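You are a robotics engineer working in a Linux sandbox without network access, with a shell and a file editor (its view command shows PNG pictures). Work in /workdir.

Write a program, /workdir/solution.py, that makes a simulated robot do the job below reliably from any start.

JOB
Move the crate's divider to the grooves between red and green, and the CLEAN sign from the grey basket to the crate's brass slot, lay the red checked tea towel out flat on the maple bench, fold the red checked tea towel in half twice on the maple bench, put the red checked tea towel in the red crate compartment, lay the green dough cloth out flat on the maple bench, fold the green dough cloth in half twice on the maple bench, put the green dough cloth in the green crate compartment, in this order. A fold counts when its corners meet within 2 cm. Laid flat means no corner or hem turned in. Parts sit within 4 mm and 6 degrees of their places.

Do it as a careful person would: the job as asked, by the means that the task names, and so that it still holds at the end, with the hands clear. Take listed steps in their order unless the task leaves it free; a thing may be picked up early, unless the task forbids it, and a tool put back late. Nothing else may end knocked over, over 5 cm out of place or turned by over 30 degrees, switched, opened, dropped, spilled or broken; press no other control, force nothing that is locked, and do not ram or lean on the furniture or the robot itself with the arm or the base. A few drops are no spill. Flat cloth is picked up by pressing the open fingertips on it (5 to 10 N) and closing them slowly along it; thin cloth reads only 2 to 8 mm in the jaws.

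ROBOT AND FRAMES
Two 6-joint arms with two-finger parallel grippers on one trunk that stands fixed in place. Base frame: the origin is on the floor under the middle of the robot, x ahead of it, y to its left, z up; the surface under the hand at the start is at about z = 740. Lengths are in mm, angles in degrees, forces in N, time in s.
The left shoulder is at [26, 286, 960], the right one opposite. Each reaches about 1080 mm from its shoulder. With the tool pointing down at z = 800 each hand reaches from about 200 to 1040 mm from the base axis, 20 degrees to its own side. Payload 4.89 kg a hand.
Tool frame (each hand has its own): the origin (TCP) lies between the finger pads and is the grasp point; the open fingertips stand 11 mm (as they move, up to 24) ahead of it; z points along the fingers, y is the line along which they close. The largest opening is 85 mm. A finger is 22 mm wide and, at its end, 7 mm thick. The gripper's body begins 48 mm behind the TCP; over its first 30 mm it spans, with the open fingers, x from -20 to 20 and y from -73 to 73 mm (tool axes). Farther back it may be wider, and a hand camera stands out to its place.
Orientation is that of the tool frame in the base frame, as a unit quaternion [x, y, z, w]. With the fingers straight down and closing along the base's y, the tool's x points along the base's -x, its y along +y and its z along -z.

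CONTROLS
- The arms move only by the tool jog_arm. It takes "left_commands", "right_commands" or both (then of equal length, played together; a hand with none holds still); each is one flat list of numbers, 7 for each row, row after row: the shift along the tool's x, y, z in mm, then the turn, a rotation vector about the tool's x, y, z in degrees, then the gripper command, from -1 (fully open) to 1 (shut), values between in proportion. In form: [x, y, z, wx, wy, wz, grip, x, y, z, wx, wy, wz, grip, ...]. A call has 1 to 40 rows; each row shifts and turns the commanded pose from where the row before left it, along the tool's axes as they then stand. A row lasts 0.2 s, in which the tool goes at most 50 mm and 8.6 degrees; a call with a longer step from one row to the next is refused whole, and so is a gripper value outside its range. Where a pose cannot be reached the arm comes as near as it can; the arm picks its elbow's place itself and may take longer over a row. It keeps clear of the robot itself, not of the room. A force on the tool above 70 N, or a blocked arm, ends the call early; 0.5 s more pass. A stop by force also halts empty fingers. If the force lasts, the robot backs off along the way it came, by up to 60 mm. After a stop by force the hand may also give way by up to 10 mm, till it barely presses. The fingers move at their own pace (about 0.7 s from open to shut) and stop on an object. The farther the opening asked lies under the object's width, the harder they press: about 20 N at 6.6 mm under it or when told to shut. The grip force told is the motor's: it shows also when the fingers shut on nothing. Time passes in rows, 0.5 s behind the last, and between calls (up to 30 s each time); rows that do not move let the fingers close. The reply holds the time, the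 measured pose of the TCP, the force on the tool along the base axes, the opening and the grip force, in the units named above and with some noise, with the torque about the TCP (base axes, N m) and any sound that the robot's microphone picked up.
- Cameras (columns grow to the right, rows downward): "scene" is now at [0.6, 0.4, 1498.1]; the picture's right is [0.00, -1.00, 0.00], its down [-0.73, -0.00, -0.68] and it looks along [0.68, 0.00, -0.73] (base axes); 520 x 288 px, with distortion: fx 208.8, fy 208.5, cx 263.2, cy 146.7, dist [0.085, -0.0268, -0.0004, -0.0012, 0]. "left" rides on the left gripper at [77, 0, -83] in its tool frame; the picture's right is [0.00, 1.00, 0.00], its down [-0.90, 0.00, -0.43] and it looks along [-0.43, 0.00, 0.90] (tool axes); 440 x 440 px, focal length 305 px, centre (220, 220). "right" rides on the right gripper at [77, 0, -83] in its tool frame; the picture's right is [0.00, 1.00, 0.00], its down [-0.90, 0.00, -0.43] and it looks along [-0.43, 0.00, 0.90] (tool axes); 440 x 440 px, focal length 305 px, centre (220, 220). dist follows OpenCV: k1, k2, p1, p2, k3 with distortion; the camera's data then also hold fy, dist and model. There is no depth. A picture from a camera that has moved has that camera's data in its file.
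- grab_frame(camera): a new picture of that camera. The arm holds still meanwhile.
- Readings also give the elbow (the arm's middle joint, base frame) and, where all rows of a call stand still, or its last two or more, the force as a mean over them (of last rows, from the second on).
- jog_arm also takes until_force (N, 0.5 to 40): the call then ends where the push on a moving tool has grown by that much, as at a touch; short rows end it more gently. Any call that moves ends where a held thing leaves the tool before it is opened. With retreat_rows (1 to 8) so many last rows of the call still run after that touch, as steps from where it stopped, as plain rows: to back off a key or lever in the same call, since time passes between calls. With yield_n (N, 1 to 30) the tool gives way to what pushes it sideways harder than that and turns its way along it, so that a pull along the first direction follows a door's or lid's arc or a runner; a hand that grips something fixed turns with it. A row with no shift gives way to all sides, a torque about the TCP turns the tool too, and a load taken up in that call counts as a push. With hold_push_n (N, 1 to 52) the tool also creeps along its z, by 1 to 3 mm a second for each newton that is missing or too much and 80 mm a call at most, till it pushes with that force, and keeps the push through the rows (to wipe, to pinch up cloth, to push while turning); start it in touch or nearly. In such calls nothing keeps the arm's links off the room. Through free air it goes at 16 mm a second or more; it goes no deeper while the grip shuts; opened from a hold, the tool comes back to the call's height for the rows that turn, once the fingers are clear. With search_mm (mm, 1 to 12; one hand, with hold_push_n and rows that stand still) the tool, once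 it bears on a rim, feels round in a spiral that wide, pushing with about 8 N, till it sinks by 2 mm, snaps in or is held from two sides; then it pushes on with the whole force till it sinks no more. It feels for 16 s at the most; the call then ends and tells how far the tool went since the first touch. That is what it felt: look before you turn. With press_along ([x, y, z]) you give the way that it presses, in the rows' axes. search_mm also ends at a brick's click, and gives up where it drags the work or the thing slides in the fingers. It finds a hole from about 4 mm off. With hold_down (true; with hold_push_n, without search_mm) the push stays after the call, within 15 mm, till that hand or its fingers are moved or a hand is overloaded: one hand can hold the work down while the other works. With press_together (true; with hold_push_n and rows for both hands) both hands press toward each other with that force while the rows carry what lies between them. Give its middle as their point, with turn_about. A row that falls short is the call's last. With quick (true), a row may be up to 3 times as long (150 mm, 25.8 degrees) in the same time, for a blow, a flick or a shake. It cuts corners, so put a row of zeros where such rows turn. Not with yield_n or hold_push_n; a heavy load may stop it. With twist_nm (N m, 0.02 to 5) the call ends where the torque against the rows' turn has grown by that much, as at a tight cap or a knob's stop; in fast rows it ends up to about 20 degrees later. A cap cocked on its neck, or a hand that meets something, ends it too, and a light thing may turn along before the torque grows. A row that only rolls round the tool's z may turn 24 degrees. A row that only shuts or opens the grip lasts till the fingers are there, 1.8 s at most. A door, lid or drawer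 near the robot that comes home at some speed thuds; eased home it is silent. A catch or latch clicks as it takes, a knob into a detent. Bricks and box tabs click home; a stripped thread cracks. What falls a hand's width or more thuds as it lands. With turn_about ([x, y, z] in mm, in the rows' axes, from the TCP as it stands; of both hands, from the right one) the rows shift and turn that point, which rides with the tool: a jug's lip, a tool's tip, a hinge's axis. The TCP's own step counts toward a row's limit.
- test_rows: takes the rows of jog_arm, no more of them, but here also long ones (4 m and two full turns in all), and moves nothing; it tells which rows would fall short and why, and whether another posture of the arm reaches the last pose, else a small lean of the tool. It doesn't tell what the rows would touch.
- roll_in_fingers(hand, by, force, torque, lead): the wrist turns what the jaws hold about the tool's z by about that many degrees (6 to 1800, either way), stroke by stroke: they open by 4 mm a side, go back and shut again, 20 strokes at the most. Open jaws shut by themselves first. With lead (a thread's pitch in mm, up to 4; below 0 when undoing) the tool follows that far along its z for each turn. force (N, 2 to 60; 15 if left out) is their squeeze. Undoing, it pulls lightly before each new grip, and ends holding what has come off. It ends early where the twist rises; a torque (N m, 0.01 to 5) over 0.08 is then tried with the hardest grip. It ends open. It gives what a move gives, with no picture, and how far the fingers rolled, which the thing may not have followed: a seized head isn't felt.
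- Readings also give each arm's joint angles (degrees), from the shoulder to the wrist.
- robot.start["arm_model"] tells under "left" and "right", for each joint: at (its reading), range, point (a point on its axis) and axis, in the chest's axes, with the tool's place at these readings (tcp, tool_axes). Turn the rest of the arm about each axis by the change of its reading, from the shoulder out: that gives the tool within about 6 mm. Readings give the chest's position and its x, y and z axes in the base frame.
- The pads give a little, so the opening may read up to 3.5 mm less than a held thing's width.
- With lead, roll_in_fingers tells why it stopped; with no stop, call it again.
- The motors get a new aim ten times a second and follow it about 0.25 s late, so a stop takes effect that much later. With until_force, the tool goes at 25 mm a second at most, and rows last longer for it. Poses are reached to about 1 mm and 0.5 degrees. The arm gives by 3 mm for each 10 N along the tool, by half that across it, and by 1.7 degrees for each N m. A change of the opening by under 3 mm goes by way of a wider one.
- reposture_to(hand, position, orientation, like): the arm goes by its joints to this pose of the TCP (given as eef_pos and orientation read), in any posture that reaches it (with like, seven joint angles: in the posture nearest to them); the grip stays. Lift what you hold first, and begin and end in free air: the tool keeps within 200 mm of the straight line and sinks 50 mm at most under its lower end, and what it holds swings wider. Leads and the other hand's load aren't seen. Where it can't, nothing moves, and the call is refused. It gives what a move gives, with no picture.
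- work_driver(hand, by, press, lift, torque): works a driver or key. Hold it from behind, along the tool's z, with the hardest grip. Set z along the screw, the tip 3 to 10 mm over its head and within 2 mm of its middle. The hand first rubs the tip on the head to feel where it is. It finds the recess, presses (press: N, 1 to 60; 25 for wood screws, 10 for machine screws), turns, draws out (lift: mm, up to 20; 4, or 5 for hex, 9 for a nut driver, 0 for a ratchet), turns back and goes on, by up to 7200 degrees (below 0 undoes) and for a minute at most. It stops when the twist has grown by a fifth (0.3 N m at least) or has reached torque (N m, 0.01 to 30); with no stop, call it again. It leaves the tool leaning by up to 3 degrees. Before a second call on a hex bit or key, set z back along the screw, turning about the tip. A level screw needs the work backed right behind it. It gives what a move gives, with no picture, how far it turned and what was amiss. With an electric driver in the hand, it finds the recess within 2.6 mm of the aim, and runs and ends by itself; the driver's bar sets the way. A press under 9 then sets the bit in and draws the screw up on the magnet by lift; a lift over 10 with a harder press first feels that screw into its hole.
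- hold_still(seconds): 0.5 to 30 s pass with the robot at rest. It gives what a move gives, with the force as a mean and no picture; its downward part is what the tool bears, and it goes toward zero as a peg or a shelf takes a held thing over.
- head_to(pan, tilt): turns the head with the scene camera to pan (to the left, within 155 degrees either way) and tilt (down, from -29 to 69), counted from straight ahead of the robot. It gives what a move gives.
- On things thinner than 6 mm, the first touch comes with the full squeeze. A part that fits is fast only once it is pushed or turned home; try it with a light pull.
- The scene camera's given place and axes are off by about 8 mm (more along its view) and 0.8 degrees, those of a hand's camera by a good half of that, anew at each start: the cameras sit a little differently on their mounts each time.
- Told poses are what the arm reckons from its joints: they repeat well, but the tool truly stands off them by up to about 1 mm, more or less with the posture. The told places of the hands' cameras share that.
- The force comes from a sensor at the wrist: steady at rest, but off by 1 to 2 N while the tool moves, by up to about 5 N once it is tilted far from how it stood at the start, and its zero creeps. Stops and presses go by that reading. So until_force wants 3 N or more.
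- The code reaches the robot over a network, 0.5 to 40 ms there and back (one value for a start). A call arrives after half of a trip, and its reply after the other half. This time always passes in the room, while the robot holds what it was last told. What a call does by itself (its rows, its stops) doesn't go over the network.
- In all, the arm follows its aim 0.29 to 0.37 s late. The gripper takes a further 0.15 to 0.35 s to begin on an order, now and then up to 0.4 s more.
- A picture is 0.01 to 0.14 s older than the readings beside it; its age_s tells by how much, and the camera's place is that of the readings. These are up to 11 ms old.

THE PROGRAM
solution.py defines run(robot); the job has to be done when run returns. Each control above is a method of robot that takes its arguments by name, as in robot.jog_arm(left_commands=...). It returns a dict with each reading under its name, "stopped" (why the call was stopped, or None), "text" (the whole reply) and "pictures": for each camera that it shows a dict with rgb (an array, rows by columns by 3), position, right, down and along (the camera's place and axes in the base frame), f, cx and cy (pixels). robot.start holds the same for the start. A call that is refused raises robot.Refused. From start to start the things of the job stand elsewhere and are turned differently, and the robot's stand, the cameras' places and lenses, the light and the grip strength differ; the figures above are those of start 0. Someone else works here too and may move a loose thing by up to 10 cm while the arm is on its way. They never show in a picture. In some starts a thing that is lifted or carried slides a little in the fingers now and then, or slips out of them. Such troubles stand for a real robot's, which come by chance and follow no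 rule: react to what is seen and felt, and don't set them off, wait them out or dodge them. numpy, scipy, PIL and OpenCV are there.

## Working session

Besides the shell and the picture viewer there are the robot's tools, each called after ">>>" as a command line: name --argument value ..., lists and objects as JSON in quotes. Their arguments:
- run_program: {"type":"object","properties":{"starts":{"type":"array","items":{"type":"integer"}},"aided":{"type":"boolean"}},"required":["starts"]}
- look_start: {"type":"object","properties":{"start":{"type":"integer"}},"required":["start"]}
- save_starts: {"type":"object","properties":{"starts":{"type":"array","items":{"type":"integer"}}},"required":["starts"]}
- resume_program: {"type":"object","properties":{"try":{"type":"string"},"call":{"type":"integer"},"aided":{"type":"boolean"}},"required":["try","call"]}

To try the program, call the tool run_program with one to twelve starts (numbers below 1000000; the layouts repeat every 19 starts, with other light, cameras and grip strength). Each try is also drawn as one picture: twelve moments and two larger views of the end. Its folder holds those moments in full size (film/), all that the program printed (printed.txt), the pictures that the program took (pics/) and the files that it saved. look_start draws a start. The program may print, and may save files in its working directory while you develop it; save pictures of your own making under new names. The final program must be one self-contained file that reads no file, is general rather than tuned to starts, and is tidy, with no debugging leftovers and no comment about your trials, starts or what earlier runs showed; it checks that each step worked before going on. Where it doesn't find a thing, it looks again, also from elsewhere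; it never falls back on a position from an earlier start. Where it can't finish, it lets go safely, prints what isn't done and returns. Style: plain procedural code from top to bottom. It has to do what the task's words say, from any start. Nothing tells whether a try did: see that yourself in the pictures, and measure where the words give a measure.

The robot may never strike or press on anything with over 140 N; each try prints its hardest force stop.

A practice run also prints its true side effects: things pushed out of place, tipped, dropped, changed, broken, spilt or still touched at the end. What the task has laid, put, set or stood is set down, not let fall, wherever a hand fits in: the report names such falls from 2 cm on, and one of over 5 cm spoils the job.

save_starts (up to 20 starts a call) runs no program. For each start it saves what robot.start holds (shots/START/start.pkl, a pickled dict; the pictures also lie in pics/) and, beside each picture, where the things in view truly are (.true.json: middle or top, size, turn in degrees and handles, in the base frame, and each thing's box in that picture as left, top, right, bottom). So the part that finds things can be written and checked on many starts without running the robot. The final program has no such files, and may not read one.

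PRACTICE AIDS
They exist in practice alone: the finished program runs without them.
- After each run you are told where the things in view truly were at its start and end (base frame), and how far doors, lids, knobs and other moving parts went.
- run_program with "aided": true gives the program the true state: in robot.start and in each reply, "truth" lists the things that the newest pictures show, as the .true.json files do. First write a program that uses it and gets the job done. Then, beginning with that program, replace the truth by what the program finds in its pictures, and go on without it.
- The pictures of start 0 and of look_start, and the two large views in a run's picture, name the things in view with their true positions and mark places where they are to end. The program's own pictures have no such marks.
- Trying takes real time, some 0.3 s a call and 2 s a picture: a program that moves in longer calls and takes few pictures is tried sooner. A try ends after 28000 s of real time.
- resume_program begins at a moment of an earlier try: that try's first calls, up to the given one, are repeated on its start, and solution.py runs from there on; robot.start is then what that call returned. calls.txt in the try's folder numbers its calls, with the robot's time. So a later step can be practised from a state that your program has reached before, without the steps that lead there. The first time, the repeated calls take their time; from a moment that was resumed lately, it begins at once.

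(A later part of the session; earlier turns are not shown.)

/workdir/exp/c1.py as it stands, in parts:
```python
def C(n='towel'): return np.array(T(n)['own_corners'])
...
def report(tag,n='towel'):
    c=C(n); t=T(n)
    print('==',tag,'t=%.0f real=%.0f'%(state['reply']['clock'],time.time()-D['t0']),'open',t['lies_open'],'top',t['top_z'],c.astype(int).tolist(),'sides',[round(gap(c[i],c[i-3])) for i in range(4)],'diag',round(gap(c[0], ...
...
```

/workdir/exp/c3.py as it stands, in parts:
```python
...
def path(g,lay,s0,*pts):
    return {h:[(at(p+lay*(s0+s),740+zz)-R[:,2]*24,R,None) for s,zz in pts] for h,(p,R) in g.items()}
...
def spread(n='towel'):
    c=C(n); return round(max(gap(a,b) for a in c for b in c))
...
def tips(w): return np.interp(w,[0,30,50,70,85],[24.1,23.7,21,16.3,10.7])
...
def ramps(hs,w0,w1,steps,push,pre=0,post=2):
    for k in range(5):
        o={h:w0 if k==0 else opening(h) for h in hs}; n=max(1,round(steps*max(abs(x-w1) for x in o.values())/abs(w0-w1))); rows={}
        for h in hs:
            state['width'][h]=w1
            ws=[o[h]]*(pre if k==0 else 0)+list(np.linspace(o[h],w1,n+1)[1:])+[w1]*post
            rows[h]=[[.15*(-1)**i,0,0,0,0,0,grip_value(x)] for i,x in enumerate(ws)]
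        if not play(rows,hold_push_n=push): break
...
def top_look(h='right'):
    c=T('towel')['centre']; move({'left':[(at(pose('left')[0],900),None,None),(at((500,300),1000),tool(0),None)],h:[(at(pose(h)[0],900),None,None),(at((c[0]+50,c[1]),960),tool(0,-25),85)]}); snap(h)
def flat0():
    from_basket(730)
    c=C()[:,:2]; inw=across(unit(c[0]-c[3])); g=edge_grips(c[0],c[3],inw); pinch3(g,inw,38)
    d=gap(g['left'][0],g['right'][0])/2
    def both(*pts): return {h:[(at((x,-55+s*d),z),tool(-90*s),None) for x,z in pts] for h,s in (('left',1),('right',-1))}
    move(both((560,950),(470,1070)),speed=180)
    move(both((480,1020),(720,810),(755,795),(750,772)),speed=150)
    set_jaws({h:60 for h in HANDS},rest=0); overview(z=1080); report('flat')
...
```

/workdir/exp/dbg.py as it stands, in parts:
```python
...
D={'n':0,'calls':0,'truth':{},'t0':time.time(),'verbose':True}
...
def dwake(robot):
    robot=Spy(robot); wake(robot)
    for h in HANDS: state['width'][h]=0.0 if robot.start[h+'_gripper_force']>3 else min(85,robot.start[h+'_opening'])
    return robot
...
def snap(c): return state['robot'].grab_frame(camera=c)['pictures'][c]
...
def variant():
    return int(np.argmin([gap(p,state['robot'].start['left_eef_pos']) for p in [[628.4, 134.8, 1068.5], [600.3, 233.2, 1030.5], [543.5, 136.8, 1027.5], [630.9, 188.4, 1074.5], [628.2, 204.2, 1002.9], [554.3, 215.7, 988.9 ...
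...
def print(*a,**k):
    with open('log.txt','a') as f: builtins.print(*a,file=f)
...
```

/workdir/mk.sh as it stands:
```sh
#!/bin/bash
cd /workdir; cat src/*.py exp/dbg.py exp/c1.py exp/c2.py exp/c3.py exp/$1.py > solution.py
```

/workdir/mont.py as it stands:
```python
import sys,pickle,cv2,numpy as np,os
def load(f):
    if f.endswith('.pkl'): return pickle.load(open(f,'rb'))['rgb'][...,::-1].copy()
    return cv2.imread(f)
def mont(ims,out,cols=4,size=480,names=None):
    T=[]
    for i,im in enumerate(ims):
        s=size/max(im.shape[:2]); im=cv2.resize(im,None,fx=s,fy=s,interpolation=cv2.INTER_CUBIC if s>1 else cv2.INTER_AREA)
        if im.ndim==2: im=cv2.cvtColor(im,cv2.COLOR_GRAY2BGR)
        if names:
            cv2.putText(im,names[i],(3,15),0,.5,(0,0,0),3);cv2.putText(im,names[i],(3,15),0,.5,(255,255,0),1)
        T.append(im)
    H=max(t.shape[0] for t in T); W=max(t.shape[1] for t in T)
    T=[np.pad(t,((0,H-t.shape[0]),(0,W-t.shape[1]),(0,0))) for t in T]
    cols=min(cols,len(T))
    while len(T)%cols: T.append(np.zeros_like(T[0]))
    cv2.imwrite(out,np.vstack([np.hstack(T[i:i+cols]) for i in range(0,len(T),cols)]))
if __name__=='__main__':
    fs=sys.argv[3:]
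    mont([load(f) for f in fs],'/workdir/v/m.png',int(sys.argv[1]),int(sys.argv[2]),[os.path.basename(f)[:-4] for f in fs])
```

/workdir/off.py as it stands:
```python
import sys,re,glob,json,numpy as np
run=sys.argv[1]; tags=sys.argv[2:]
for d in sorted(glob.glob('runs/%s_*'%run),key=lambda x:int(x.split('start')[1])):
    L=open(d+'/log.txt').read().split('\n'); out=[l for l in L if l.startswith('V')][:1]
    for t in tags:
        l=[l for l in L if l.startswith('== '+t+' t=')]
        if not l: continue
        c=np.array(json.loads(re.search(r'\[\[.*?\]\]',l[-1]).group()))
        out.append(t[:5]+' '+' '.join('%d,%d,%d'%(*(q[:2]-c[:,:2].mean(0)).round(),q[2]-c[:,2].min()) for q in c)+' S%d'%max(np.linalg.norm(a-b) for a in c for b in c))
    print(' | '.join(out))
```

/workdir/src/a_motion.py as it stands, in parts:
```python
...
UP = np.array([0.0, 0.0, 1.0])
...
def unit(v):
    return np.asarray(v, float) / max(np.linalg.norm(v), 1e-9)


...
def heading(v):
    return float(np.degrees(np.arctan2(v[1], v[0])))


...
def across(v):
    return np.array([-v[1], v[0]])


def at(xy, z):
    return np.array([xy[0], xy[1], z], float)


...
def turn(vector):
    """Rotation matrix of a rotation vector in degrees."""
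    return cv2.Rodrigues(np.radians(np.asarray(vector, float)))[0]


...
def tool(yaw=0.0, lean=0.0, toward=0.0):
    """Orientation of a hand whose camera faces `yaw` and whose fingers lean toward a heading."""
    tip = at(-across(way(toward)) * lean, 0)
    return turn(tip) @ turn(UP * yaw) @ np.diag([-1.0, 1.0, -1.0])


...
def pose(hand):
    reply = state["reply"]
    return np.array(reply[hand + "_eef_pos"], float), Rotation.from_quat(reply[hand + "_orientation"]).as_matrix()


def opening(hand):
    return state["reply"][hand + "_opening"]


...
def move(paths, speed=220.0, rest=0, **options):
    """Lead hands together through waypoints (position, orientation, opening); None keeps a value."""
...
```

View /workdir/v/m.png

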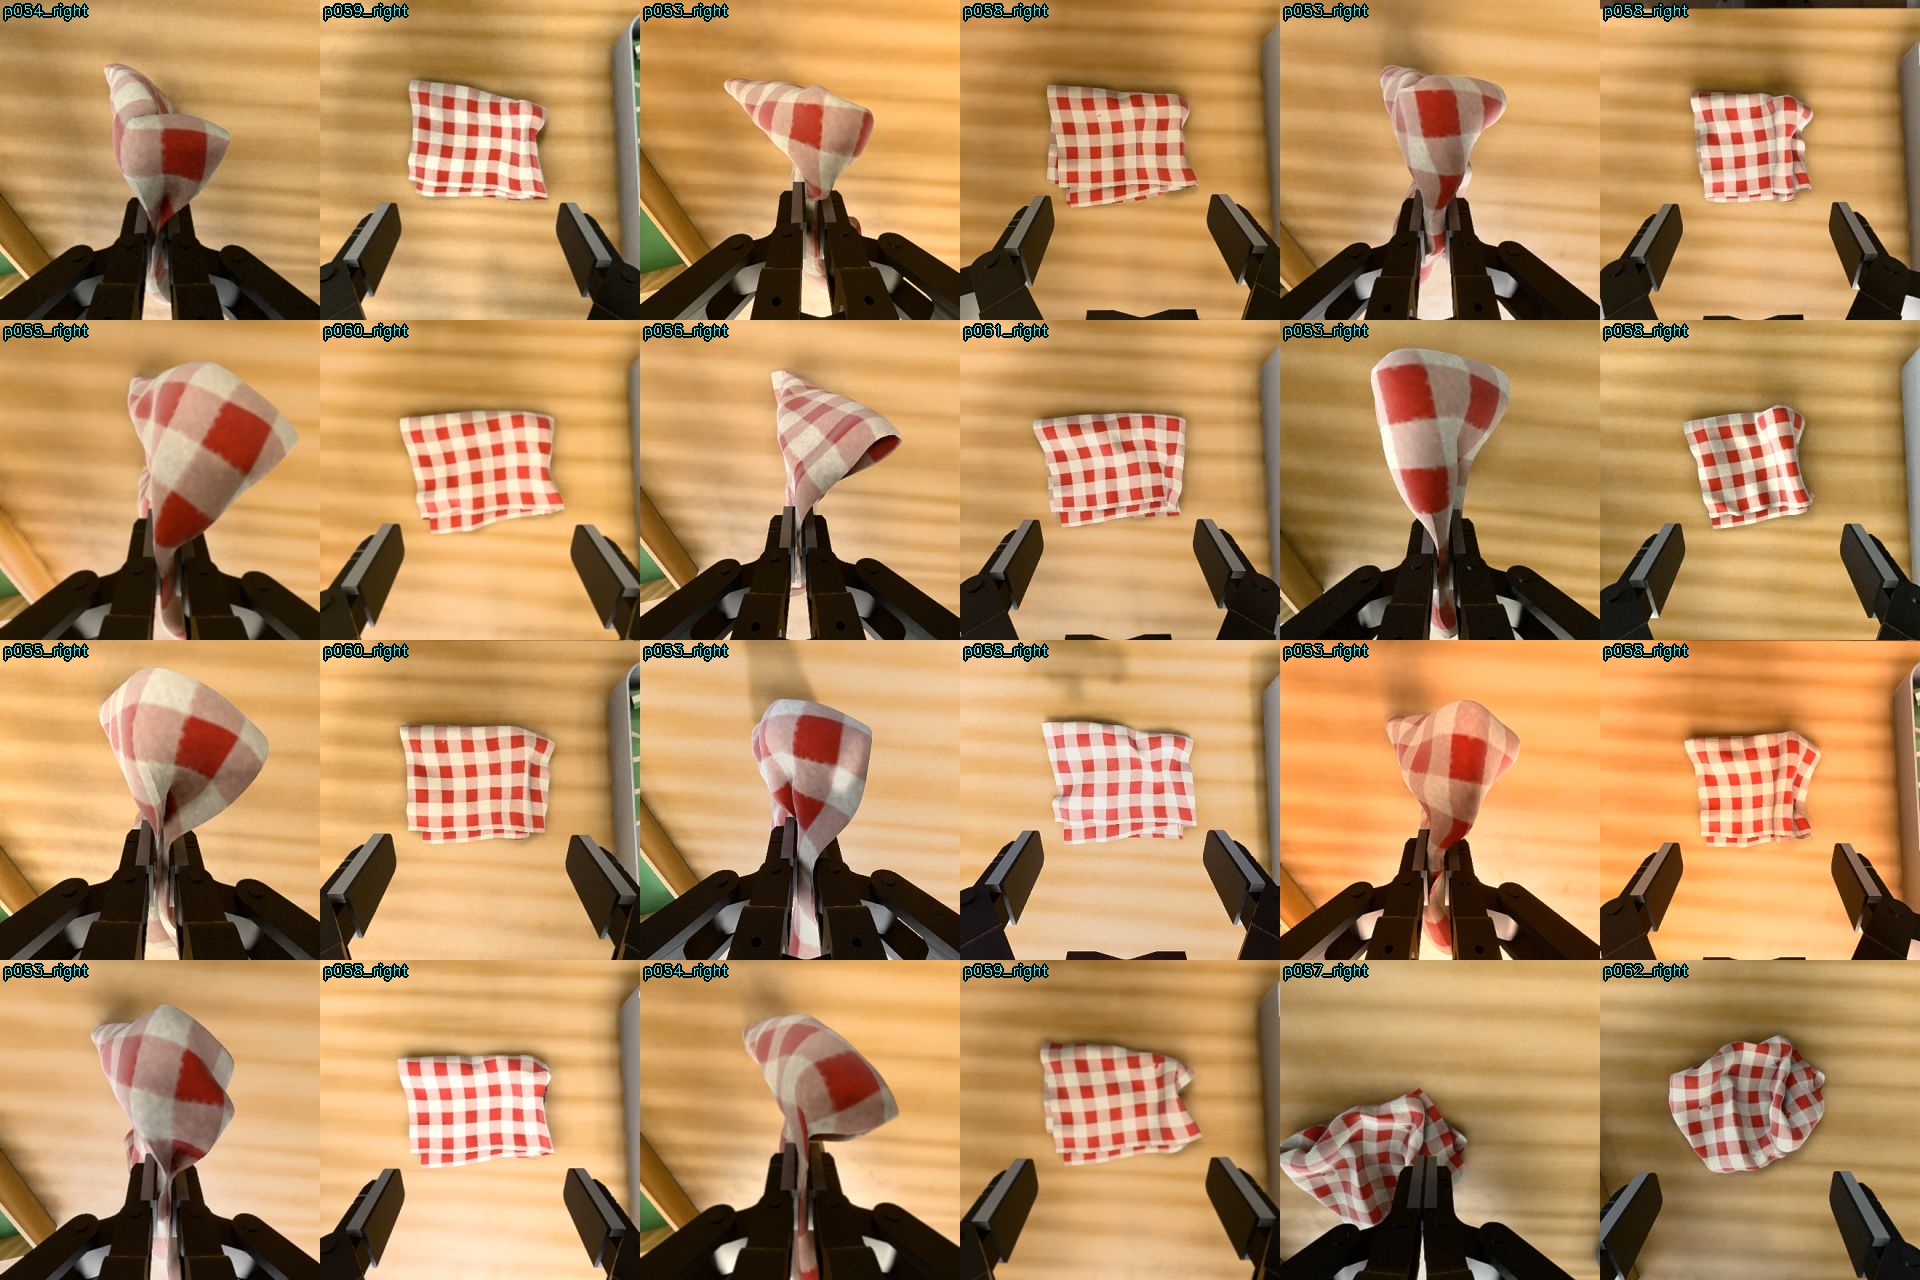

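```bash
cd /workdir
cat >> exp/c3.py <<'E'
def gfold(g,lay0,dest,rot,L,w1,w2,push,tag,t0=25,n='towel'):
    move({h:[(at((pose(h)[0][:2]+q)/2,930),tool(0),w1),(at(q,860),R,None),(at(q,754+tips(w1)),R,None)] for h,(q,R) in g.items()})
    if w2:
        ramps(g,w1,22,int((w1-22)/4.5),push,pre=7)
        move({h:[(at(p,778),R,None),(at(p,779),R,w2),(at(p,778),R,w2),(at(p,779),R,w2),(at(p,748+tips(w2)),R,w2)] for h,(p,R) in g.items()})
    w=w2 or w1; ramps(g,w,0,int(w/(4.5 if w2 else 6)),push,pre=6,post=4)
    m=np.mean([p for p,R in g.values()],0)
    def P(*pts):
        out={h:[] for h in g}
        for k,s,zz,tl in pts:
            Q=turn(UP*rot*k); lay=Q[:2,:2]@lay0
            for h,(p,R0) in g.items():
                R=turn(at(across(lay)*tl,0))@Q@R0
                out[h].append((at(m+(dest-m)*k+Q[:2,:2]@(p-m)+lay*s,740+zz)-R[:,2]*24,R,None))
        return out
    S=-L-60; lay=turn(UP*rot)[:2,:2]@lay0
    move(P((0,0,L*.5,0),(0,0,L+20,0),(.5,S/2,L+25,t0/2),(1,S,L+20,t0)),speed=150,rest=2); print('##',opening('left'),opening('right'))
    move(P((1,S+25,L-25,t0),(1,S+55,L-55,(t0+45)/2),(1,-50,24,45),(1,0,18,45)),speed=120)
    move({h:[(pose(h)[0]+UP*8,None,30),(pose(h)[0]+UP*9,None,30),(pose(h)[0]+UP*10,None,30),(pose(h)[0]+UP*10-pose(h)[1][:,2]*30+at(lay*45,0),None,30),(at(pose(h)[0][:2]+lay*65,860),turn(UP*rot)@g[h][1],30)] for h in g},speed=100)
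    top_look(); report(tag); return lay
def both_folds(b1=5,w1=70,b2=3,push=4):
    c=C()[:,:2]; a=(c[1]+c[2])/2; b=(c[0]+c[3])/2; e=unit(b-a); lay=-across(e)
    g={'left':(a+e*15-lay*b1,tool(heading(e))),'right':(b-e*15-lay*b1,tool(heading(e)))}
    gfold(g,lay,np.array([600,-130.]),-45,212-w1/2,w1,0,6,'fold1')
    c=C()[:,:2]; lay=unit(c[1]+c[2]-c[0]-c[3]); e=across(lay); a=c.mean(0)-lay*b2
    g={'left':(a+e*20,tool(heading(e))),'right':(a+e*187,tool(heading(-e)))}
    lay=gfold(g,lay,np.array([560,-60.]),45,105,85,62,push,'fold2'); print('## FOLD2',spread())
    return across(lay),lay
E
cat > exp/e18.py <<'E'
def run(robot):
    robot=dwake(robot); D['verbose']=False; v=variant()
    b1=(4,7)[v//6]; w1=(60,72,85)[v%3]; push=(2.5,4)[v//3%2]; kind,tw,off=(('scoop',85,-4),('scoop',68,-4),('cross',62,12),('scoop',80,18))[v%4]
    print('V',v,'b',b1,'w',w1,'push',push,kind,tw,off)
    flat0(); e,lay=both_folds(b1,w1,3,push)
    c=C()[:,:2].mean(0); h='right'; out=-unit(e*210+lay*149)
    if kind=='scoop': p=c-out*(tw/2+off); R=tool(heading(out)-90); L=255-tw-off
    else: p=c-out*off; R=tool(heading(out)); L=235
    g={h:(p,R)}
    move({h:[(at(p,830),R,tw),(at(p,756+tips(tw)),R,tw)]})
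    ramps(g,tw,0,int(tw/4),6,pre=6,post=4); snap(h); report('tpinched'); print('##',opening(h),spread())
    move(path(g,out,-L,(L-20,L*.4),(L*.5,L),(0,L+30)),speed=120,rest=2); snap(h); report('thang'); print('##',opening(h),spread())
    move(path(g,out,-L,(25,L-20),(60,L-60),(L,45),(L+10,30),(L+5,12)),speed=110)
    move({h:[(pose(h)[0]+at(out*k*3,1),None,k*12) for k in range(1,6)]},rest=2)
    top_look(); report('tdone'); print('## MOVED',spread())
E
./mk.sh e18
cat > sum.sh <<'E'
#!/bin/bash
# sum.sh RUN "tail-N" "sed pattern" cols size
cd /workdir; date; S=$(ls -d runs/$1_* | sed 's/.*start//' | sort -n)
for s in $S; do grep -h '^V\|##\|force on\|blocked\|reach' runs/$1_start$s/log.txt | grep -v tall| cut -c1-60| tr '\n' ' '; echo; done
python3 mont.py ${4:-6} ${5:-320} $(for s in $S; do ls runs/$1_start$s/p*.pkl | tail -$2 | sed -n "$3"; done)
E
chmod +x sum.sh
python3 - <<'E'
s=open('/workdir/off.py').read()
s=s.replace("        out.append(t[:5]","""        if t=='fold1':
            u=c[0,:2]+c[3,:2]-c[1,:2]-c[2,:2]; u=u/np.linalg.norm(u); M=np.array([u,[-u[1],u[0]]])
            out.append('f1 %s %s'%((M@(c[0]-c[3])[:2]).round().astype(int),(M@(c[1]-c[2])[:2]).round().astype(int))); continue
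        out.append(t[:5]""")
open('/workdir/off.py','w').write(s)
E
```

```text
(no output)
```

>>> run_program --starts '[0,19,38,57,76,95,114,133,152,171,190,209]' --aided true

```text
start 0: the program ran to its end; ended at 149 s after 54 calls; force stops 0; side effects: none; picture: runs/026_start0/film.png
truly, at the start (base frame, mm): linen crate middle [734.0, -473.0, 765.0], turned 109.0 degrees; crate divider middle [576.0, -529.0, 779.0], turned 109.0 degrees; clean sign middle [436.0, 289.0, 781.0], turned -86.0 degrees; red checked tea towel middle [717.0, 308.0, 759.0], its own corners [[808.0, 422.0, 746.0], [613.0, 412.0, 768.0], [653.0, 195.0, 747.0], [811.0, 207.0, 749.0]], 32% lying open; maple bench top [810.0, -10.0, 740.0], turned 90.0 degrees; red crate compartment top [641.0, -506.0, 746.0], turned 109.0 degrees; green dough cloth middle [545.0, 298.0, 758.0], its own corners [[617.0, 385.0, 767.0], [445.0, 386.0, 753.0], [459.0, 193.0, 745.0], [645.0, 208.0, 745.0]], 45% lying open; green crate compartment top [827.0, -440.0, 746.0], turned 109.0 degrees; grey wash basket middle [629.0, 302.0, 767.0], turned -86.0 degrees
truly, at the end (base frame, mm): linen crate middle [734.0, -473.0, 765.0], turned 109.0 degrees; clean sign middle [436.0, 289.0, 781.0], turned -86.0 degrees; red checked tea towel middle [605.0, -12.0, 750.0], its own corners [[675.0, 54.0, 750.0], [649.0, 64.0, 741.0], [673.0, 26.0, 741.0], [667.0, 71.0, 741.0]], 26% lying open; maple bench top [810.0, -10.0, 740.0], turned 90.0 degrees; green dough cloth middle [547.0, 298.0, 758.0], its own corners [[639.0, 390.0, 745.0], [445.0, 386.0, 753.0], [460.0, 193.0, 745.0], [656.0, 211.0, 745.0]], 49% lying open; grey wash basket middle [629.0, 302.0, 767.0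], turned -86.0 degrees

start 19: the program ran to its end; ended at 151 s after 51 calls; force stops 0; side effects: none; picture: runs/026_start19/film.png
truly, at the start (base frame, mm): linen crate middle [734.0, -473.0, 765.0], turned 109.0 degrees; crate divider middle [576.0, -529.0, 779.0], turned 109.0 degrees; clean sign middle [436.0, 289.0, 781.0], turned -86.0 degrees; red checked tea towel middle [717.0, 308.0, 759.0], its own corners [[808.0, 422.0, 746.0], [613.0, 412.0, 768.0], [653.0, 195.0, 747.0], [811.0, 207.0, 749.0]], 32% lying open; maple bench top [810.0, -10.0, 740.0], turned 90.0 degrees; red crate compartment top [641.0, -506.0, 746.0], turned 109.0 degrees; green dough cloth middle [545.0, 298.0, 758.0], its own corners [[617.0, 385.0, 767.0], [445.0, 386.0, 753.0], [459.0, 193.0, 745.0], [645.0, 208.0, 745.0]], 45% lying open; green crate compartment top [827.0, -440.0, 746.0], turned 109.0 degrees; grey wash basket middle [629.0, 302.0, 767.0], turned -86.0 degrees
truly, at the end (base frame, mm): linen crate middle [734.0, -473.0, 765.0], turned 109.0 degrees; clean sign middle [436.0, 289.0, 781.0], turned -86.0 degrees; red checked tea towel middle [592.0, -21.0, 748.0], its own corners [[669.0, 67.0, 741.0], [639.0, 63.0, 741.0], [662.0, 51.0, 741.0], [669.0, 51.0, 741.0]], 25% lying open; maple bench top [810.0, -10.0, 740.0], turned 90.0 degrees; green dough cloth middle [548.0, 296.0, 757.0], its own corners [[641.0, 389.0, 745.0], [445.0, 386.0, 753.0], [459.0, 192.0, 745.0], [660.0, 210.0, 745.0]], 50% lying open; grey wash basket middle [629.0, 302.0, 767.0], turned -86.0 degrees

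start 38: the program ran to its end; ended at 154 s after 52 calls; force stops 0; side effects: none; picture: runs/026_start38/film.png
truly, at the start (base frame, mm): linen crate middle [734.0, -473.0, 765.0], turned 109.0 degrees; crate divider middle [576.0, -529.0, 779.0], turned 109.0 degrees; clean sign middle [436.0, 289.0, 781.0], turned -86.0 degrees; red checked tea towel middle [717.0, 308.0, 759.0], its own corners [[808.0, 422.0, 746.0], [613.0, 412.0, 768.0], [653.0, 195.0, 747.0], [811.0, 207.0, 749.0]], 32% lying open; maple bench top [810.0, -10.0, 740.0], turned 90.0 degrees; red crate compartment top [641.0, -506.0, 746.0], turned 109.0 degrees; green dough cloth middle [545.0, 298.0, 758.0], its own corners [[617.0, 385.0, 767.0], [445.0, 386.0, 753.0], [459.0, 193.0, 745.0], [645.0, 208.0, 745.0]], 45% lying open; grey wash basket middle [629.0, 302.0, 767.0], turned -86.0 degrees
truly, at the end (base frame, mm): linen crate middle [734.0, -473.0, 765.0], turned 109.0 degrees; clean sign middle [436.0, 289.0, 781.0], turned -86.0 degrees; red checked tea towel middle [595.0, -65.0, 756.0], its own corners [[668.0, 54.0, 758.0], [579.0, -22.0, 741.0], [679.0, 35.0, 741.0], [665.0, 38.0, 752.0]], 22% lying open; maple bench top [810.0, -10.0, 740.0], turned 90.0 degrees; green dough cloth middle [547.0, 298.0, 758.0], its own corners [[638.0, 391.0, 745.0], [445.0, 386.0, 753.0], [460.0, 193.0, 745.0], [656.0, 210.0, 745.0]], 49% lying open; grey wash basket middle [629.0, 302.0, 767.0], turned -86.0 degrees

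start 57: the program ran to its end; ended at 161 s after 53 calls; force stops 0; side effects: none; picture: runs/026_start57/film.png
truly, at the start (base frame, mm): linen crate middle [734.0, -473.0, 765.0], turned 109.0 degrees; crate divider middle [576.0, -529.0, 779.0], turned 109.0 degrees; clean sign middle [436.0, 289.0, 781.0], turned -86.0 degrees; red checked tea towel middle [717.0, 308.0, 759.0], its own corners [[808.0, 422.0, 746.0], [613.0, 412.0, 768.0], [653.0, 195.0, 747.0], [811.0, 207.0, 749.0]], 32% lying open; maple bench top [810.0, -10.0, 740.0], turned 90.0 degrees; red crate compartment top [641.0, -506.0, 746.0], turned 109.0 degrees; green dough cloth middle [545.0, 298.0, 758.0], its own corners [[617.0, 385.0, 767.0], [445.0, 386.0, 753.0], [459.0, 193.0, 745.0], [645.0, 208.0, 745.0]], 45% lying open; green crate compartment top [827.0, -440.0, 746.0], turned 109.0 degrees; grey wash basket middle [629.0, 302.0, 767.0], turned -86.0 degrees
truly, at the end (base frame, mm): linen crate middle [734.0, -473.0, 765.0], turned 109.0 degrees; clean sign middle [436.0, 289.0, 781.0], turned -86.0 degrees; red checked tea towel middle [589.0, -24.0, 750.0], its own corners [[644.0, 39.0, 748.0], [640.0, 60.0, 742.0], [657.0, 51.0, 748.0], [649.0, 42.0, 746.0]], 24% lying open; maple bench top [810.0, -10.0, 740.0], turned 90.0 degrees; green dough cloth middle [548.0, 297.0, 758.0], its own corners [[638.0, 391.0, 745.0], [445.0, 386.0, 753.0], [460.0, 193.0, 745.0], [655.0, 208.0, 745.0]], 49% lying open; grey wash basket middle [629.0, 302.0, 767.0], turned -86.0 degrees

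start 76: the program ran to its end; ended at 153 s after 54 calls; force stops 0; side effects: none; picture: runs/026_start76/film.png
truly, at the start (base frame, mm): linen crate middle [734.0, -473.0, 765.0], turned 109.0 degrees; crate divider middle [576.0, -529.0, 779.0], turned 109.0 degrees; clean sign middle [436.0, 289.0, 781.0], turned -86.0 degrees; red checked tea towel middle [717.0, 308.0, 759.0], its own corners [[808.0, 422.0, 746.0], [613.0, 412.0, 768.0], [653.0, 195.0, 747.0], [811.0, 207.0, 749.0]], 32% lying open; maple bench top [810.0, -10.0, 740.0], turned 90.0 degrees; red crate compartment top [641.0, -506.0, 746.0], turned 109.0 degrees; green dough cloth middle [545.0, 298.0, 758.0], its own corners [[617.0, 385.0, 767.0], [445.0, 386.0, 753.0], [459.0, 193.0, 745.0], [645.0, 208.0, 745.0]], 45% lying open; green crate compartment top [827.0, -440.0, 746.0], turned 109.0 degrees; grey wash basket middle [629.0, 302.0, 767.0], turned -86.0 degrees
truly, at the end (base frame, mm): linen crate middle [734.0, -473.0, 765.0], turned 109.0 degrees; clean sign middle [436.0, 289.0, 781.0], turned -86.0 degrees; red checked tea towel middle [582.0, -26.0, 753.0], its own corners [[646.0, 66.0, 741.0], [554.0, -14.0, 743.0], [654.0, 45.0, 752.0], [646.0, 38.0, 745.0]], 24% lying open; maple bench top [810.0, -10.0, 740.0], turned 90.0 degrees; green dough cloth middle [547.0, 298.0, 758.0], its own corners [[639.0, 390.0, 745.0], [445.0, 386.0, 753.0], [460.0, 193.0, 745.0], [656.0, 210.0, 745.0]], 49% lying open; grey wash basket middle [629.0, 302.0, 767.0], turned -86.0 degrees

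start 95: the program ran to its end; ended at 164 s after 52 calls; force stops 0; side effects: none; picture: runs/026_start95/film.png
truly, at the start (base frame, mm): linen crate middle [734.0, -473.0, 765.0], turned 109.0 degrees; crate divider middle [576.0, -529.0, 779.0], turned 109.0 degrees; clean sign middle [436.0, 290.0, 781.0], turned -86.0 degrees; red checked tea towel middle [717.0, 308.0, 759.0], its own corners [[808.0, 423.0, 746.0], [613.0, 412.0, 768.0], [653.0, 195.0, 747.0], [811.0, 207.0, 749.0]], 32% lying open; maple bench top [810.0, -10.0, 740.0], turned 90.0 degrees; red crate compartment top [641.0, -506.0, 746.0], turned 109.0 degrees; green dough cloth middle [545.0, 298.0, 758.0], its own corners [[617.0, 385.0, 767.0], [445.0, 386.0, 753.0], [459.0, 193.0, 745.0], [645.0, 208.0, 745.0]], 45% lying open; green crate compartment top [828.0, -440.0, 746.0], turned 109.0 degrees; grey wash basket middle [629.0, 302.0, 767.0], turned -86.0 degrees
truly, at the end (base frame, mm): linen crate middle [734.0, -473.0, 765.0], turned 109.0 degrees; crate divider middle [576.0, -529.0, 779.0], turned 109.0 degrees; clean sign middle [436.0, 290.0, 781.0], turned -86.0 degrees; red checked tea towel middle [608.0, 3.0, 752.0], its own corners [[630.0, 105.0, 744.0], [645.0, 66.0, 741.0], [650.0, 64.0, 744.0], [653.0, 63.0, 746.0]], 22% lying open; maple bench top [810.0, -10.0, 740.0], turned 90.0 degrees; green dough cloth middle [548.0, 297.0, 758.0], its own corners [[641.0, 390.0, 745.0], [445.0, 386.0, 753.0], [459.0, 193.0, 745.0], [656.0, 209.0, 745.0]], 49% lying open; grey wash basket middle [629.0, 302.0, 767.0], turned -86.0 degrees

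start 114: the program ran to its end; ended at 150 s after 51 calls; force stops 0; side effects: none; picture: runs/026_start114/film.png
truly, at the start (base frame, mm): linen crate middle [734.0, -473.0, 765.0], turned 109.0 degrees; crate divider middle [576.0, -529.0, 779.0], turned 109.0 degrees; clean sign middle [436.0, 290.0, 781.0], turned -86.0 degrees; red checked tea towel middle [717.0, 308.0, 759.0], its own corners [[808.0, 423.0, 746.0], [613.0, 412.0, 768.0], [653.0, 195.0, 747.0], [811.0, 207.0, 749.0]], 32% lying open; maple bench top [810.0, -10.0, 740.0], turned 90.0 degrees; red crate compartment top [641.0, -506.0, 746.0], turned 109.0 degrees; green dough cloth middle [545.0, 298.0, 758.0], its own corners [[617.0, 385.0, 767.0], [445.0, 386.0, 753.0], [459.0, 193.0, 745.0], [645.0, 208.0, 745.0]], 45% lying open; green crate compartment top [828.0, -440.0, 746.0], turned 109.0 degrees; grey wash basket middle [629.0, 302.0, 767.0], turned -86.0 degrees
truly, at the end (base frame, mm): linen crate middle [734.0, -473.0, 765.0], turned 109.0 degrees; clean sign middle [436.0, 290.0, 781.0], turned -86.0 degrees; red checked tea towel middle [592.0, -52.0, 754.0], its own corners [[676.0, 60.0, 750.0], [541.0, -28.0, 741.0], [667.0, 48.0, 741.0], [656.0, 50.0, 741.0]], 26% lying open; maple bench top [810.0, -10.0, 740.0], turned 90.0 degrees; green dough cloth middle [548.0, 298.0, 758.0], its own corners [[641.0, 391.0, 745.0], [445.0, 386.0, 753.0], [459.0, 193.0, 745.0], [656.0, 210.0, 745.0]], 49% lying open; grey wash basket middle [629.0, 302.0, 767.0], turned -86.0 degrees

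start 133: the program ran to its end; ended at 148 s after 51 calls; force stops 0; side effects: none; picture: runs/026_start133/film.png
truly, at the start (base frame, mm): linen crate middle [734.0, -473.0, 765.0], turned 109.0 degrees; crate divider middle [576.0, -529.0, 779.0], turned 109.0 degrees; clean sign middle [436.0, 289.0, 781.0], turned -86.0 degrees; red checked tea towel middle [717.0, 308.0, 759.0], its own corners [[808.0, 422.0, 746.0], [613.0, 412.0, 768.0], [653.0, 195.0, 747.0], [811.0, 207.0, 749.0]], 32% lying open; maple bench top [810.0, -10.0, 740.0], turned 90.0 degrees; red crate compartment top [641.0, -506.0, 746.0], turned 109.0 degrees; green dough cloth middle [545.0, 298.0, 758.0], its own corners [[617.0, 385.0, 767.0], [445.0, 386.0, 753.0], [459.0, 193.0, 745.0], [645.0, 208.0, 745.0]], 45% lying open; green crate compartment top [827.0, -440.0, 746.0], turned 109.0 degrees; grey wash basket middle [629.0, 302.0, 767.0], turned -86.0 degrees
truly, at the end (base frame, mm): linen crate middle [734.0, -473.0, 765.0], turned 109.0 degrees; clean sign middle [436.0, 289.0, 781.0], turned -86.0 degrees; red checked tea towel middle [601.0, -18.0, 750.0], its own corners [[657.0, 44.0, 753.0], [631.0, 19.0, 741.0], [631.0, 33.0, 741.0], [665.0, 36.0, 741.0]], 22% lying open; maple bench top [810.0, -10.0, 740.0], turned 90.0 degrees; green dough cloth middle [547.0, 297.0, 758.0], its own corners [[639.0, 390.0, 745.0], [445.0, 386.0, 753.0], [460.0, 193.0, 745.0], [656.0, 211.0, 745.0]], 49% lying open; grey wash basket middle [629.0, 302.0, 767.0], turned -86.0 degrees

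start 152: the program ran to its end; ended at 145 s after 51 calls; force stops 0; side effects: none; picture: runs/026_start152/film.png
truly, at the start (base frame, mm): linen crate middle [734.0, -473.0, 765.0], turned 109.0 degrees; crate divider middle [576.0, -529.0, 779.0], turned 109.0 degrees; clean sign middle [436.0, 289.0, 781.0], turned -86.0 degrees; red checked tea towel middle [717.0, 308.0, 759.0], its own corners [[808.0, 422.0, 746.0], [613.0, 412.0, 768.0], [653.0, 195.0, 747.0], [811.0, 207.0, 749.0]], 32% lying open; maple bench top [810.0, -10.0, 740.0], turned 90.0 degrees; red crate compartment top [641.0, -506.0, 746.0], turned 109.0 degrees; green dough cloth middle [545.0, 298.0, 758.0], its own corners [[617.0, 385.0, 767.0], [445.0, 386.0, 753.0], [459.0, 193.0, 745.0], [645.0, 208.0, 745.0]], 45% lying open; green crate compartment top [827.0, -440.0, 746.0], turned 109.0 degrees; grey wash basket middle [629.0, 302.0, 767.0], turned -86.0 degrees
truly, at the end (base frame, mm): linen crate middle [734.0, -473.0, 765.0], turned 109.0 degrees; crate divider middle [576.0, -529.0, 779.0], turned 109.0 degrees; clean sign middle [436.0, 289.0, 781.0], turned -86.0 degrees; red checked tea towel middle [609.0, 13.0, 756.0], its own corners [[644.0, 81.0, 741.0], [634.0, 45.0, 741.0], [629.0, 67.0, 741.0], [651.0, 52.0, 741.0]], 18% lying open; maple bench top [810.0, -10.0, 740.0], turned 90.0 degrees; green dough cloth middle [548.0, 298.0, 758.0], its own corners [[642.0, 391.0, 745.0], [445.0, 386.0, 753.0], [460.0, 193.0, 745.0], [657.0, 210.0, 745.0]], 50% lying open; grey wash basket middle [629.0, 302.0, 767.0], turned -86.0 degrees

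start 171: the program ran to its end; ended at 148 s after 49 calls; force stops 0; side effects: none; picture: runs/026_start171/film.png
truly, at the start (base frame, mm): linen crate middle [734.0, -473.0, 765.0], turned 109.0 degrees; crate divider middle [576.0, -529.0, 779.0], turned 109.0 degrees; clean sign middle [436.0, 290.0, 781.0], turned -86.0 degrees; red checked tea towel middle [717.0, 308.0, 759.0], its own corners [[808.0, 423.0, 746.0], [613.0, 412.0, 768.0], [653.0, 195.0, 747.0], [811.0, 207.0, 749.0]], 32% lying open; maple bench top [810.0, -10.0, 740.0], turned 90.0 degrees; red crate compartment top [641.0, -506.0, 746.0], turned 109.0 degrees; green dough cloth middle [545.0, 298.0, 758.0], its own corners [[617.0, 385.0, 767.0], [445.0, 386.0, 753.0], [459.0, 193.0, 745.0], [645.0, 208.0, 745.0]], 45% lying open; green crate compartment top [828.0, -440.0, 746.0], turned 109.0 degrees; grey wash basket middle [629.0, 302.0, 767.0], turned -86.0 degrees
truly, at the end (base frame, mm): linen crate middle [734.0, -473.0, 765.0], turned 109.0 degrees; clean sign middle [436.0, 290.0, 781.0], turned -86.0 degrees; red checked tea towel middle [593.0, -17.0, 747.0], its own corners [[672.0, 54.0, 757.0], [645.0, 67.0, 741.0], [638.0, 53.0, 741.0], [642.0, 63.0, 743.0]], 26% lying open; maple bench top [810.0, -10.0, 740.0], turned 90.0 degrees; green dough cloth middle [547.0, 298.0, 758.0], its own corners [[639.0, 390.0, 745.0], [445.0, 386.0, 753.0], [459.0, 193.0, 745.0], [656.0, 210.0, 745.0]], 49% lying open; grey wash basket middle [629.0, 302.0, 767.0], turned -86.0 degrees

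start 190: the program ran to its end; ended at 143 s after 51 calls; force stops 0; side effects: none; picture: runs/026_start190/film.png
truly, at the start (base frame, mm): linen crate middle [734.0, -473.0, 765.0], turned 109.0 degrees; crate divider middle [576.0, -529.0, 779.0], turned 109.0 degrees; clean sign middle [436.0, 290.0, 781.0], turned -86.0 degrees; red checked tea towel middle [717.0, 308.0, 759.0], its own corners [[808.0, 423.0, 746.0], [613.0, 412.0, 768.0], [653.0, 195.0, 747.0], [811.0, 207.0, 749.0]], 32% lying open; maple bench top [810.0, -10.0, 740.0], turned 90.0 degrees; red crate compartment top [641.0, -506.0, 746.0], turned 109.0 degrees; green dough cloth middle [545.0, 298.0, 758.0], its own corners [[617.0, 385.0, 767.0], [445.0, 386.0, 753.0], [459.0, 193.0, 745.0], [645.0, 208.0, 745.0]], 45% lying open; green crate compartment top [828.0, -440.0, 746.0], turned 109.0 degrees; grey wash basket middle [629.0, 302.0, 767.0], turned -86.0 degrees
truly, at the end (base frame, mm): linen crate middle [734.0, -473.0, 765.0], turned 109.0 degrees; clean sign middle [436.0, 290.0, 781.0], turned -86.0 degrees; red checked tea towel middle [583.0, -42.0, 753.0], its own corners [[671.0, 68.0, 741.0], [555.0, -68.0, 743.0], [666.0, 50.0, 741.0], [642.0, 84.0, 748.0]], 26% lying open; maple bench top [810.0, -10.0, 740.0], turned 90.0 degrees; green dough cloth middle [547.0, 297.0, 758.0], its own corners [[637.0, 390.0, 745.0], [445.0, 386.0, 753.0], [459.0, 193.0, 745.0], [656.0, 210.0, 745.0]], 49% lying open; grey wash basket middle [629.0, 302.0, 767.0], turned -86.0 degrees

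start 209: the program ran to its end; ended at 139 s after 56 calls; force stops 1, the hardest at 84 N; side effects: none; picture: runs/026_start209/film.png
truly, at the start (base frame, mm): linen crate middle [734.0, -473.0, 765.0], turned 109.0 degrees; crate divider middle [576.0, -529.0, 779.0], turned 109.0 degrees; clean sign middle [436.0, 289.0, 781.0], turned -86.0 degrees; red checked tea towel middle [717.0, 308.0, 759.0], its own corners [[808.0, 422.0, 746.0], [613.0, 412.0, 768.0], [653.0, 195.0, 747.0], [811.0, 207.0, 749.0]], 32% lying open; maple bench top [810.0, -10.0, 740.0], turned 90.0 degrees; red crate compartment top [641.0, -506.0, 746.0], turned 109.0 degrees; green dough cloth middle [545.0, 298.0, 758.0], its own corners [[617.0, 385.0, 767.0], [445.0, 386.0, 753.0], [459.0, 193.0, 745.0], [645.0, 208.0, 745.0]], 45% lying open; green crate compartment top [827.0, -440.0, 746.0], turned 109.0 degrees; grey wash basket middle [629.0, 302.0, 767.0], turned -86.0 degrees
truly, at the end (base frame, mm): linen crate middle [734.0, -473.0, 765.0], turned 109.0 degrees; crate divider middle [576.0, -529.0, 779.0], turned 109.0 degrees; clean sign middle [436.0, 289.0, 781.0], turned -86.0 degrees; red checked tea towel middle [606.0, -91.0, 758.0], its own corners [[623.0, -88.0, 741.0], [532.0, -57.0, 741.0], [619.0, -184.0, 741.0], [667.0, -87.0, 799.0]], 22% lying open; maple bench top [810.0, -10.0, 740.0], turned 90.0 degrees; green dough cloth middle [549.0, 291.0, 758.0], its own corners [[673.0, 307.0, 745.0], [445.0, 386.0, 754.0], [460.0, 193.0, 745.0], [656.0, 196.0, 745.0]], 51% lying open; grey wash basket middle [629.0, 302.0, 767.0], turned -86.0 degrees
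```

```bash
cd /workdir && ./sum.sh 026 3 '1p;2p;3p' 9 215; python3 off.py 026 fold1 fold2 tdone | sed 's/ b [^|]*/ /'
```

```text
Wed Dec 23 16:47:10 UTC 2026
V 0 b 4 w 60 push 2.5 scoop 85 -4 ## 4.4 2.4 ## 4.0 10.4 ## FOLD2 36 ## 6.8 40 ## 6.4 46 ## MOVED 45 
V 1 b 4 w 72 push 2.5 scoop 68 -4 ## 3.2 3.5 ## 10.0 3.5 ## FOLD2 28 ## 6.0 33 ## 5.5 33 ## MOVED 32 
V 2 b 4 w 85 push 2.5 cross 62 12 ## 10.8 3.6 ## 12.0 5.6 ## FOLD2 23 ## 4.0 25 ## 4.0 241 ## MOVED 118 
V 3 b 4 w 60 push 4 scoop 80 18 ## 2.7 2.4 ## 4.1 3.2 ## FOLD2 20 ## 6.5 16 ## 4.9 42 ## MOVED 22 
V 4 b 4 w 72 push 4 scoop 85 -4 ## 3.7 3.7 ## 9.2 6.3 ## FOLD2 24 ## 4.8 25 ## 4.8 207 ## MOVED 122 
V 5 b 4 w 85 push 4 scoop 68 -4 ## 2.4 3.2 ## 4.9 0.0 ## FOLD2 47 ## 8.1 37 ## 7.3 40 ## MOVED 48 
V 6 b 7 w 60 push 2.5 cross 62 12 ## 2.8 2.4 ## 7.3 3.1 ## FOLD2 40 ## 4.9 36 ## 4.9 240 ## MOVED 161 
V 7 b 7 w 72 push 2.5 scoop 80 18 ## 2.4 3.5 ## 5.1 3.2 ## FOLD2 30 ## 8.4 22 ## 6.5 27 ## MOVED 38 
V 8 b 7 w 85 push 2.5 scoop 85 -4 ## 2.9 2.5 ## 4.3 0.0 ## FOLD2 52 ## 8.6 29 ## 7.9 28 ## MOVED 37 
V 9 b 7 w 60 push 4 scoop 68 -4 ## 2.3 2.7 ## 3.6 4.4 ## FOLD2 38 ## 6.1 66 ## 6.1 74 ## MOVED 38 
V 10 b 7 w 72 push 4 cross 62 12 ## 3.2 9.6 ## 4.0 6.8 ## FOLD2 56 ## 4.0 28 ## 4.0 210 ## MOVED 179 
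V 11 b 7 w 85 push 4 scoop 80 18 ## 0.0 0.0   #38 jog 23r 2s t=80 l [549.5, -141.9, 894.2] F[-1.0, 5.5,    #39 jog 23r 1s t=80 l [549.7, -142.6, 894.7] F[-0.8, -0.5, ## 9.7 0.0 ## FOLD2 219 ## 1.9 220 ## 1.9 237 ## MOVED 154 
V 0 | f1 [ 34 -10] [28 -2] | fold2 10,-8,2 -19,-5,0 17,-2,0 -8,16,0 S36 | tdone 9,0,9 -17,10,0 7,-28,0 1,17,0 S45
V 1 | f1 [10  4] [9 3] | fold2 3,4,3 -16,6,1 4,0,1 8,-10,0 S28 | tdone 9,9,0 -21,5,0 2,-7,0 9,-7,0 S32
V 2 | f1 [ 9 -4] [ 3 -4] | fold2 -8,7,7 -2,-10,0 13,0,0 -4,3,3 S23 | tdone 20,28,17 -69,-48,0 31,9,0 17,12,11 S118
V 3 | f1 [ 6 13] [8 5] | fold2 -5,8,14 -4,2,3 7,0,0 1,-8,15 S20 | tdone -4,-9,6 -8,12,0 10,3,6 2,-6,4 S22
V 4 | f1 [10 12] [8 6] | fold2 -2,6,3 -12,6,0 10,-3,0 2,-10,1 S23 | tdone 21,32,0 -71,-48,2 29,11,11 21,4,4 S121
V 5 | f1 [ 6 48] [ 5 20] | fold2 -10,29,4 -8,-11,0 8,-5,2 10,-14,4 S47 | tdone -14,30,3 0,-8,0 6,-10,3 8,-12,5 S47
V 6 | f1 [28 10] [18  6] | fold2 9,8,6 -11,-4,1 21,-6,1 -18,2,0 S40 | tdone 41,28,9 -94,-60,0 32,16,0 21,18,0 S161
V 7 | f1 [ 7 33] [  7 -21] | fold2 7,13,16 -5,-9,0 -13,5,0 10,-8,0 S29 | tdone 11,11,12 -15,-14,0 -15,0,0 19,3,0 S38
V 8 | f1 [15 39] [ 7 -3] | fold2 6,27,0 -10,-23,0 -6,6,0 10,-11,5 S52 | tdone 4,20,0 -6,-16,0 -10,6,0 12,-9,0 S37
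V 9 | f1 [ 28 -19] [29  9] | fold2 22,-10,8 -10,6,2 -12,-4,0 0,8,5 S37 | tdone 23,-5,16 -4,8,0 -11,-6,0 -7,4,2 S37
V 10 | f1 [ 53 -16] [44 17] | fold2 24,-8,0 -30,2,1 20,-16,0 -14,21,0 S55 | tdone 38,34,0 -78,-102,2 32,16,0 8,50,7 S178
V 11 | f1 [-76  49] [105 145] | fold2 81,-37,6 -96,44,0 -95,25,0 109,-33,13 S219 | tdone 13,16,0 -78,47,0 9,-80,0 57,17,58 S153
```

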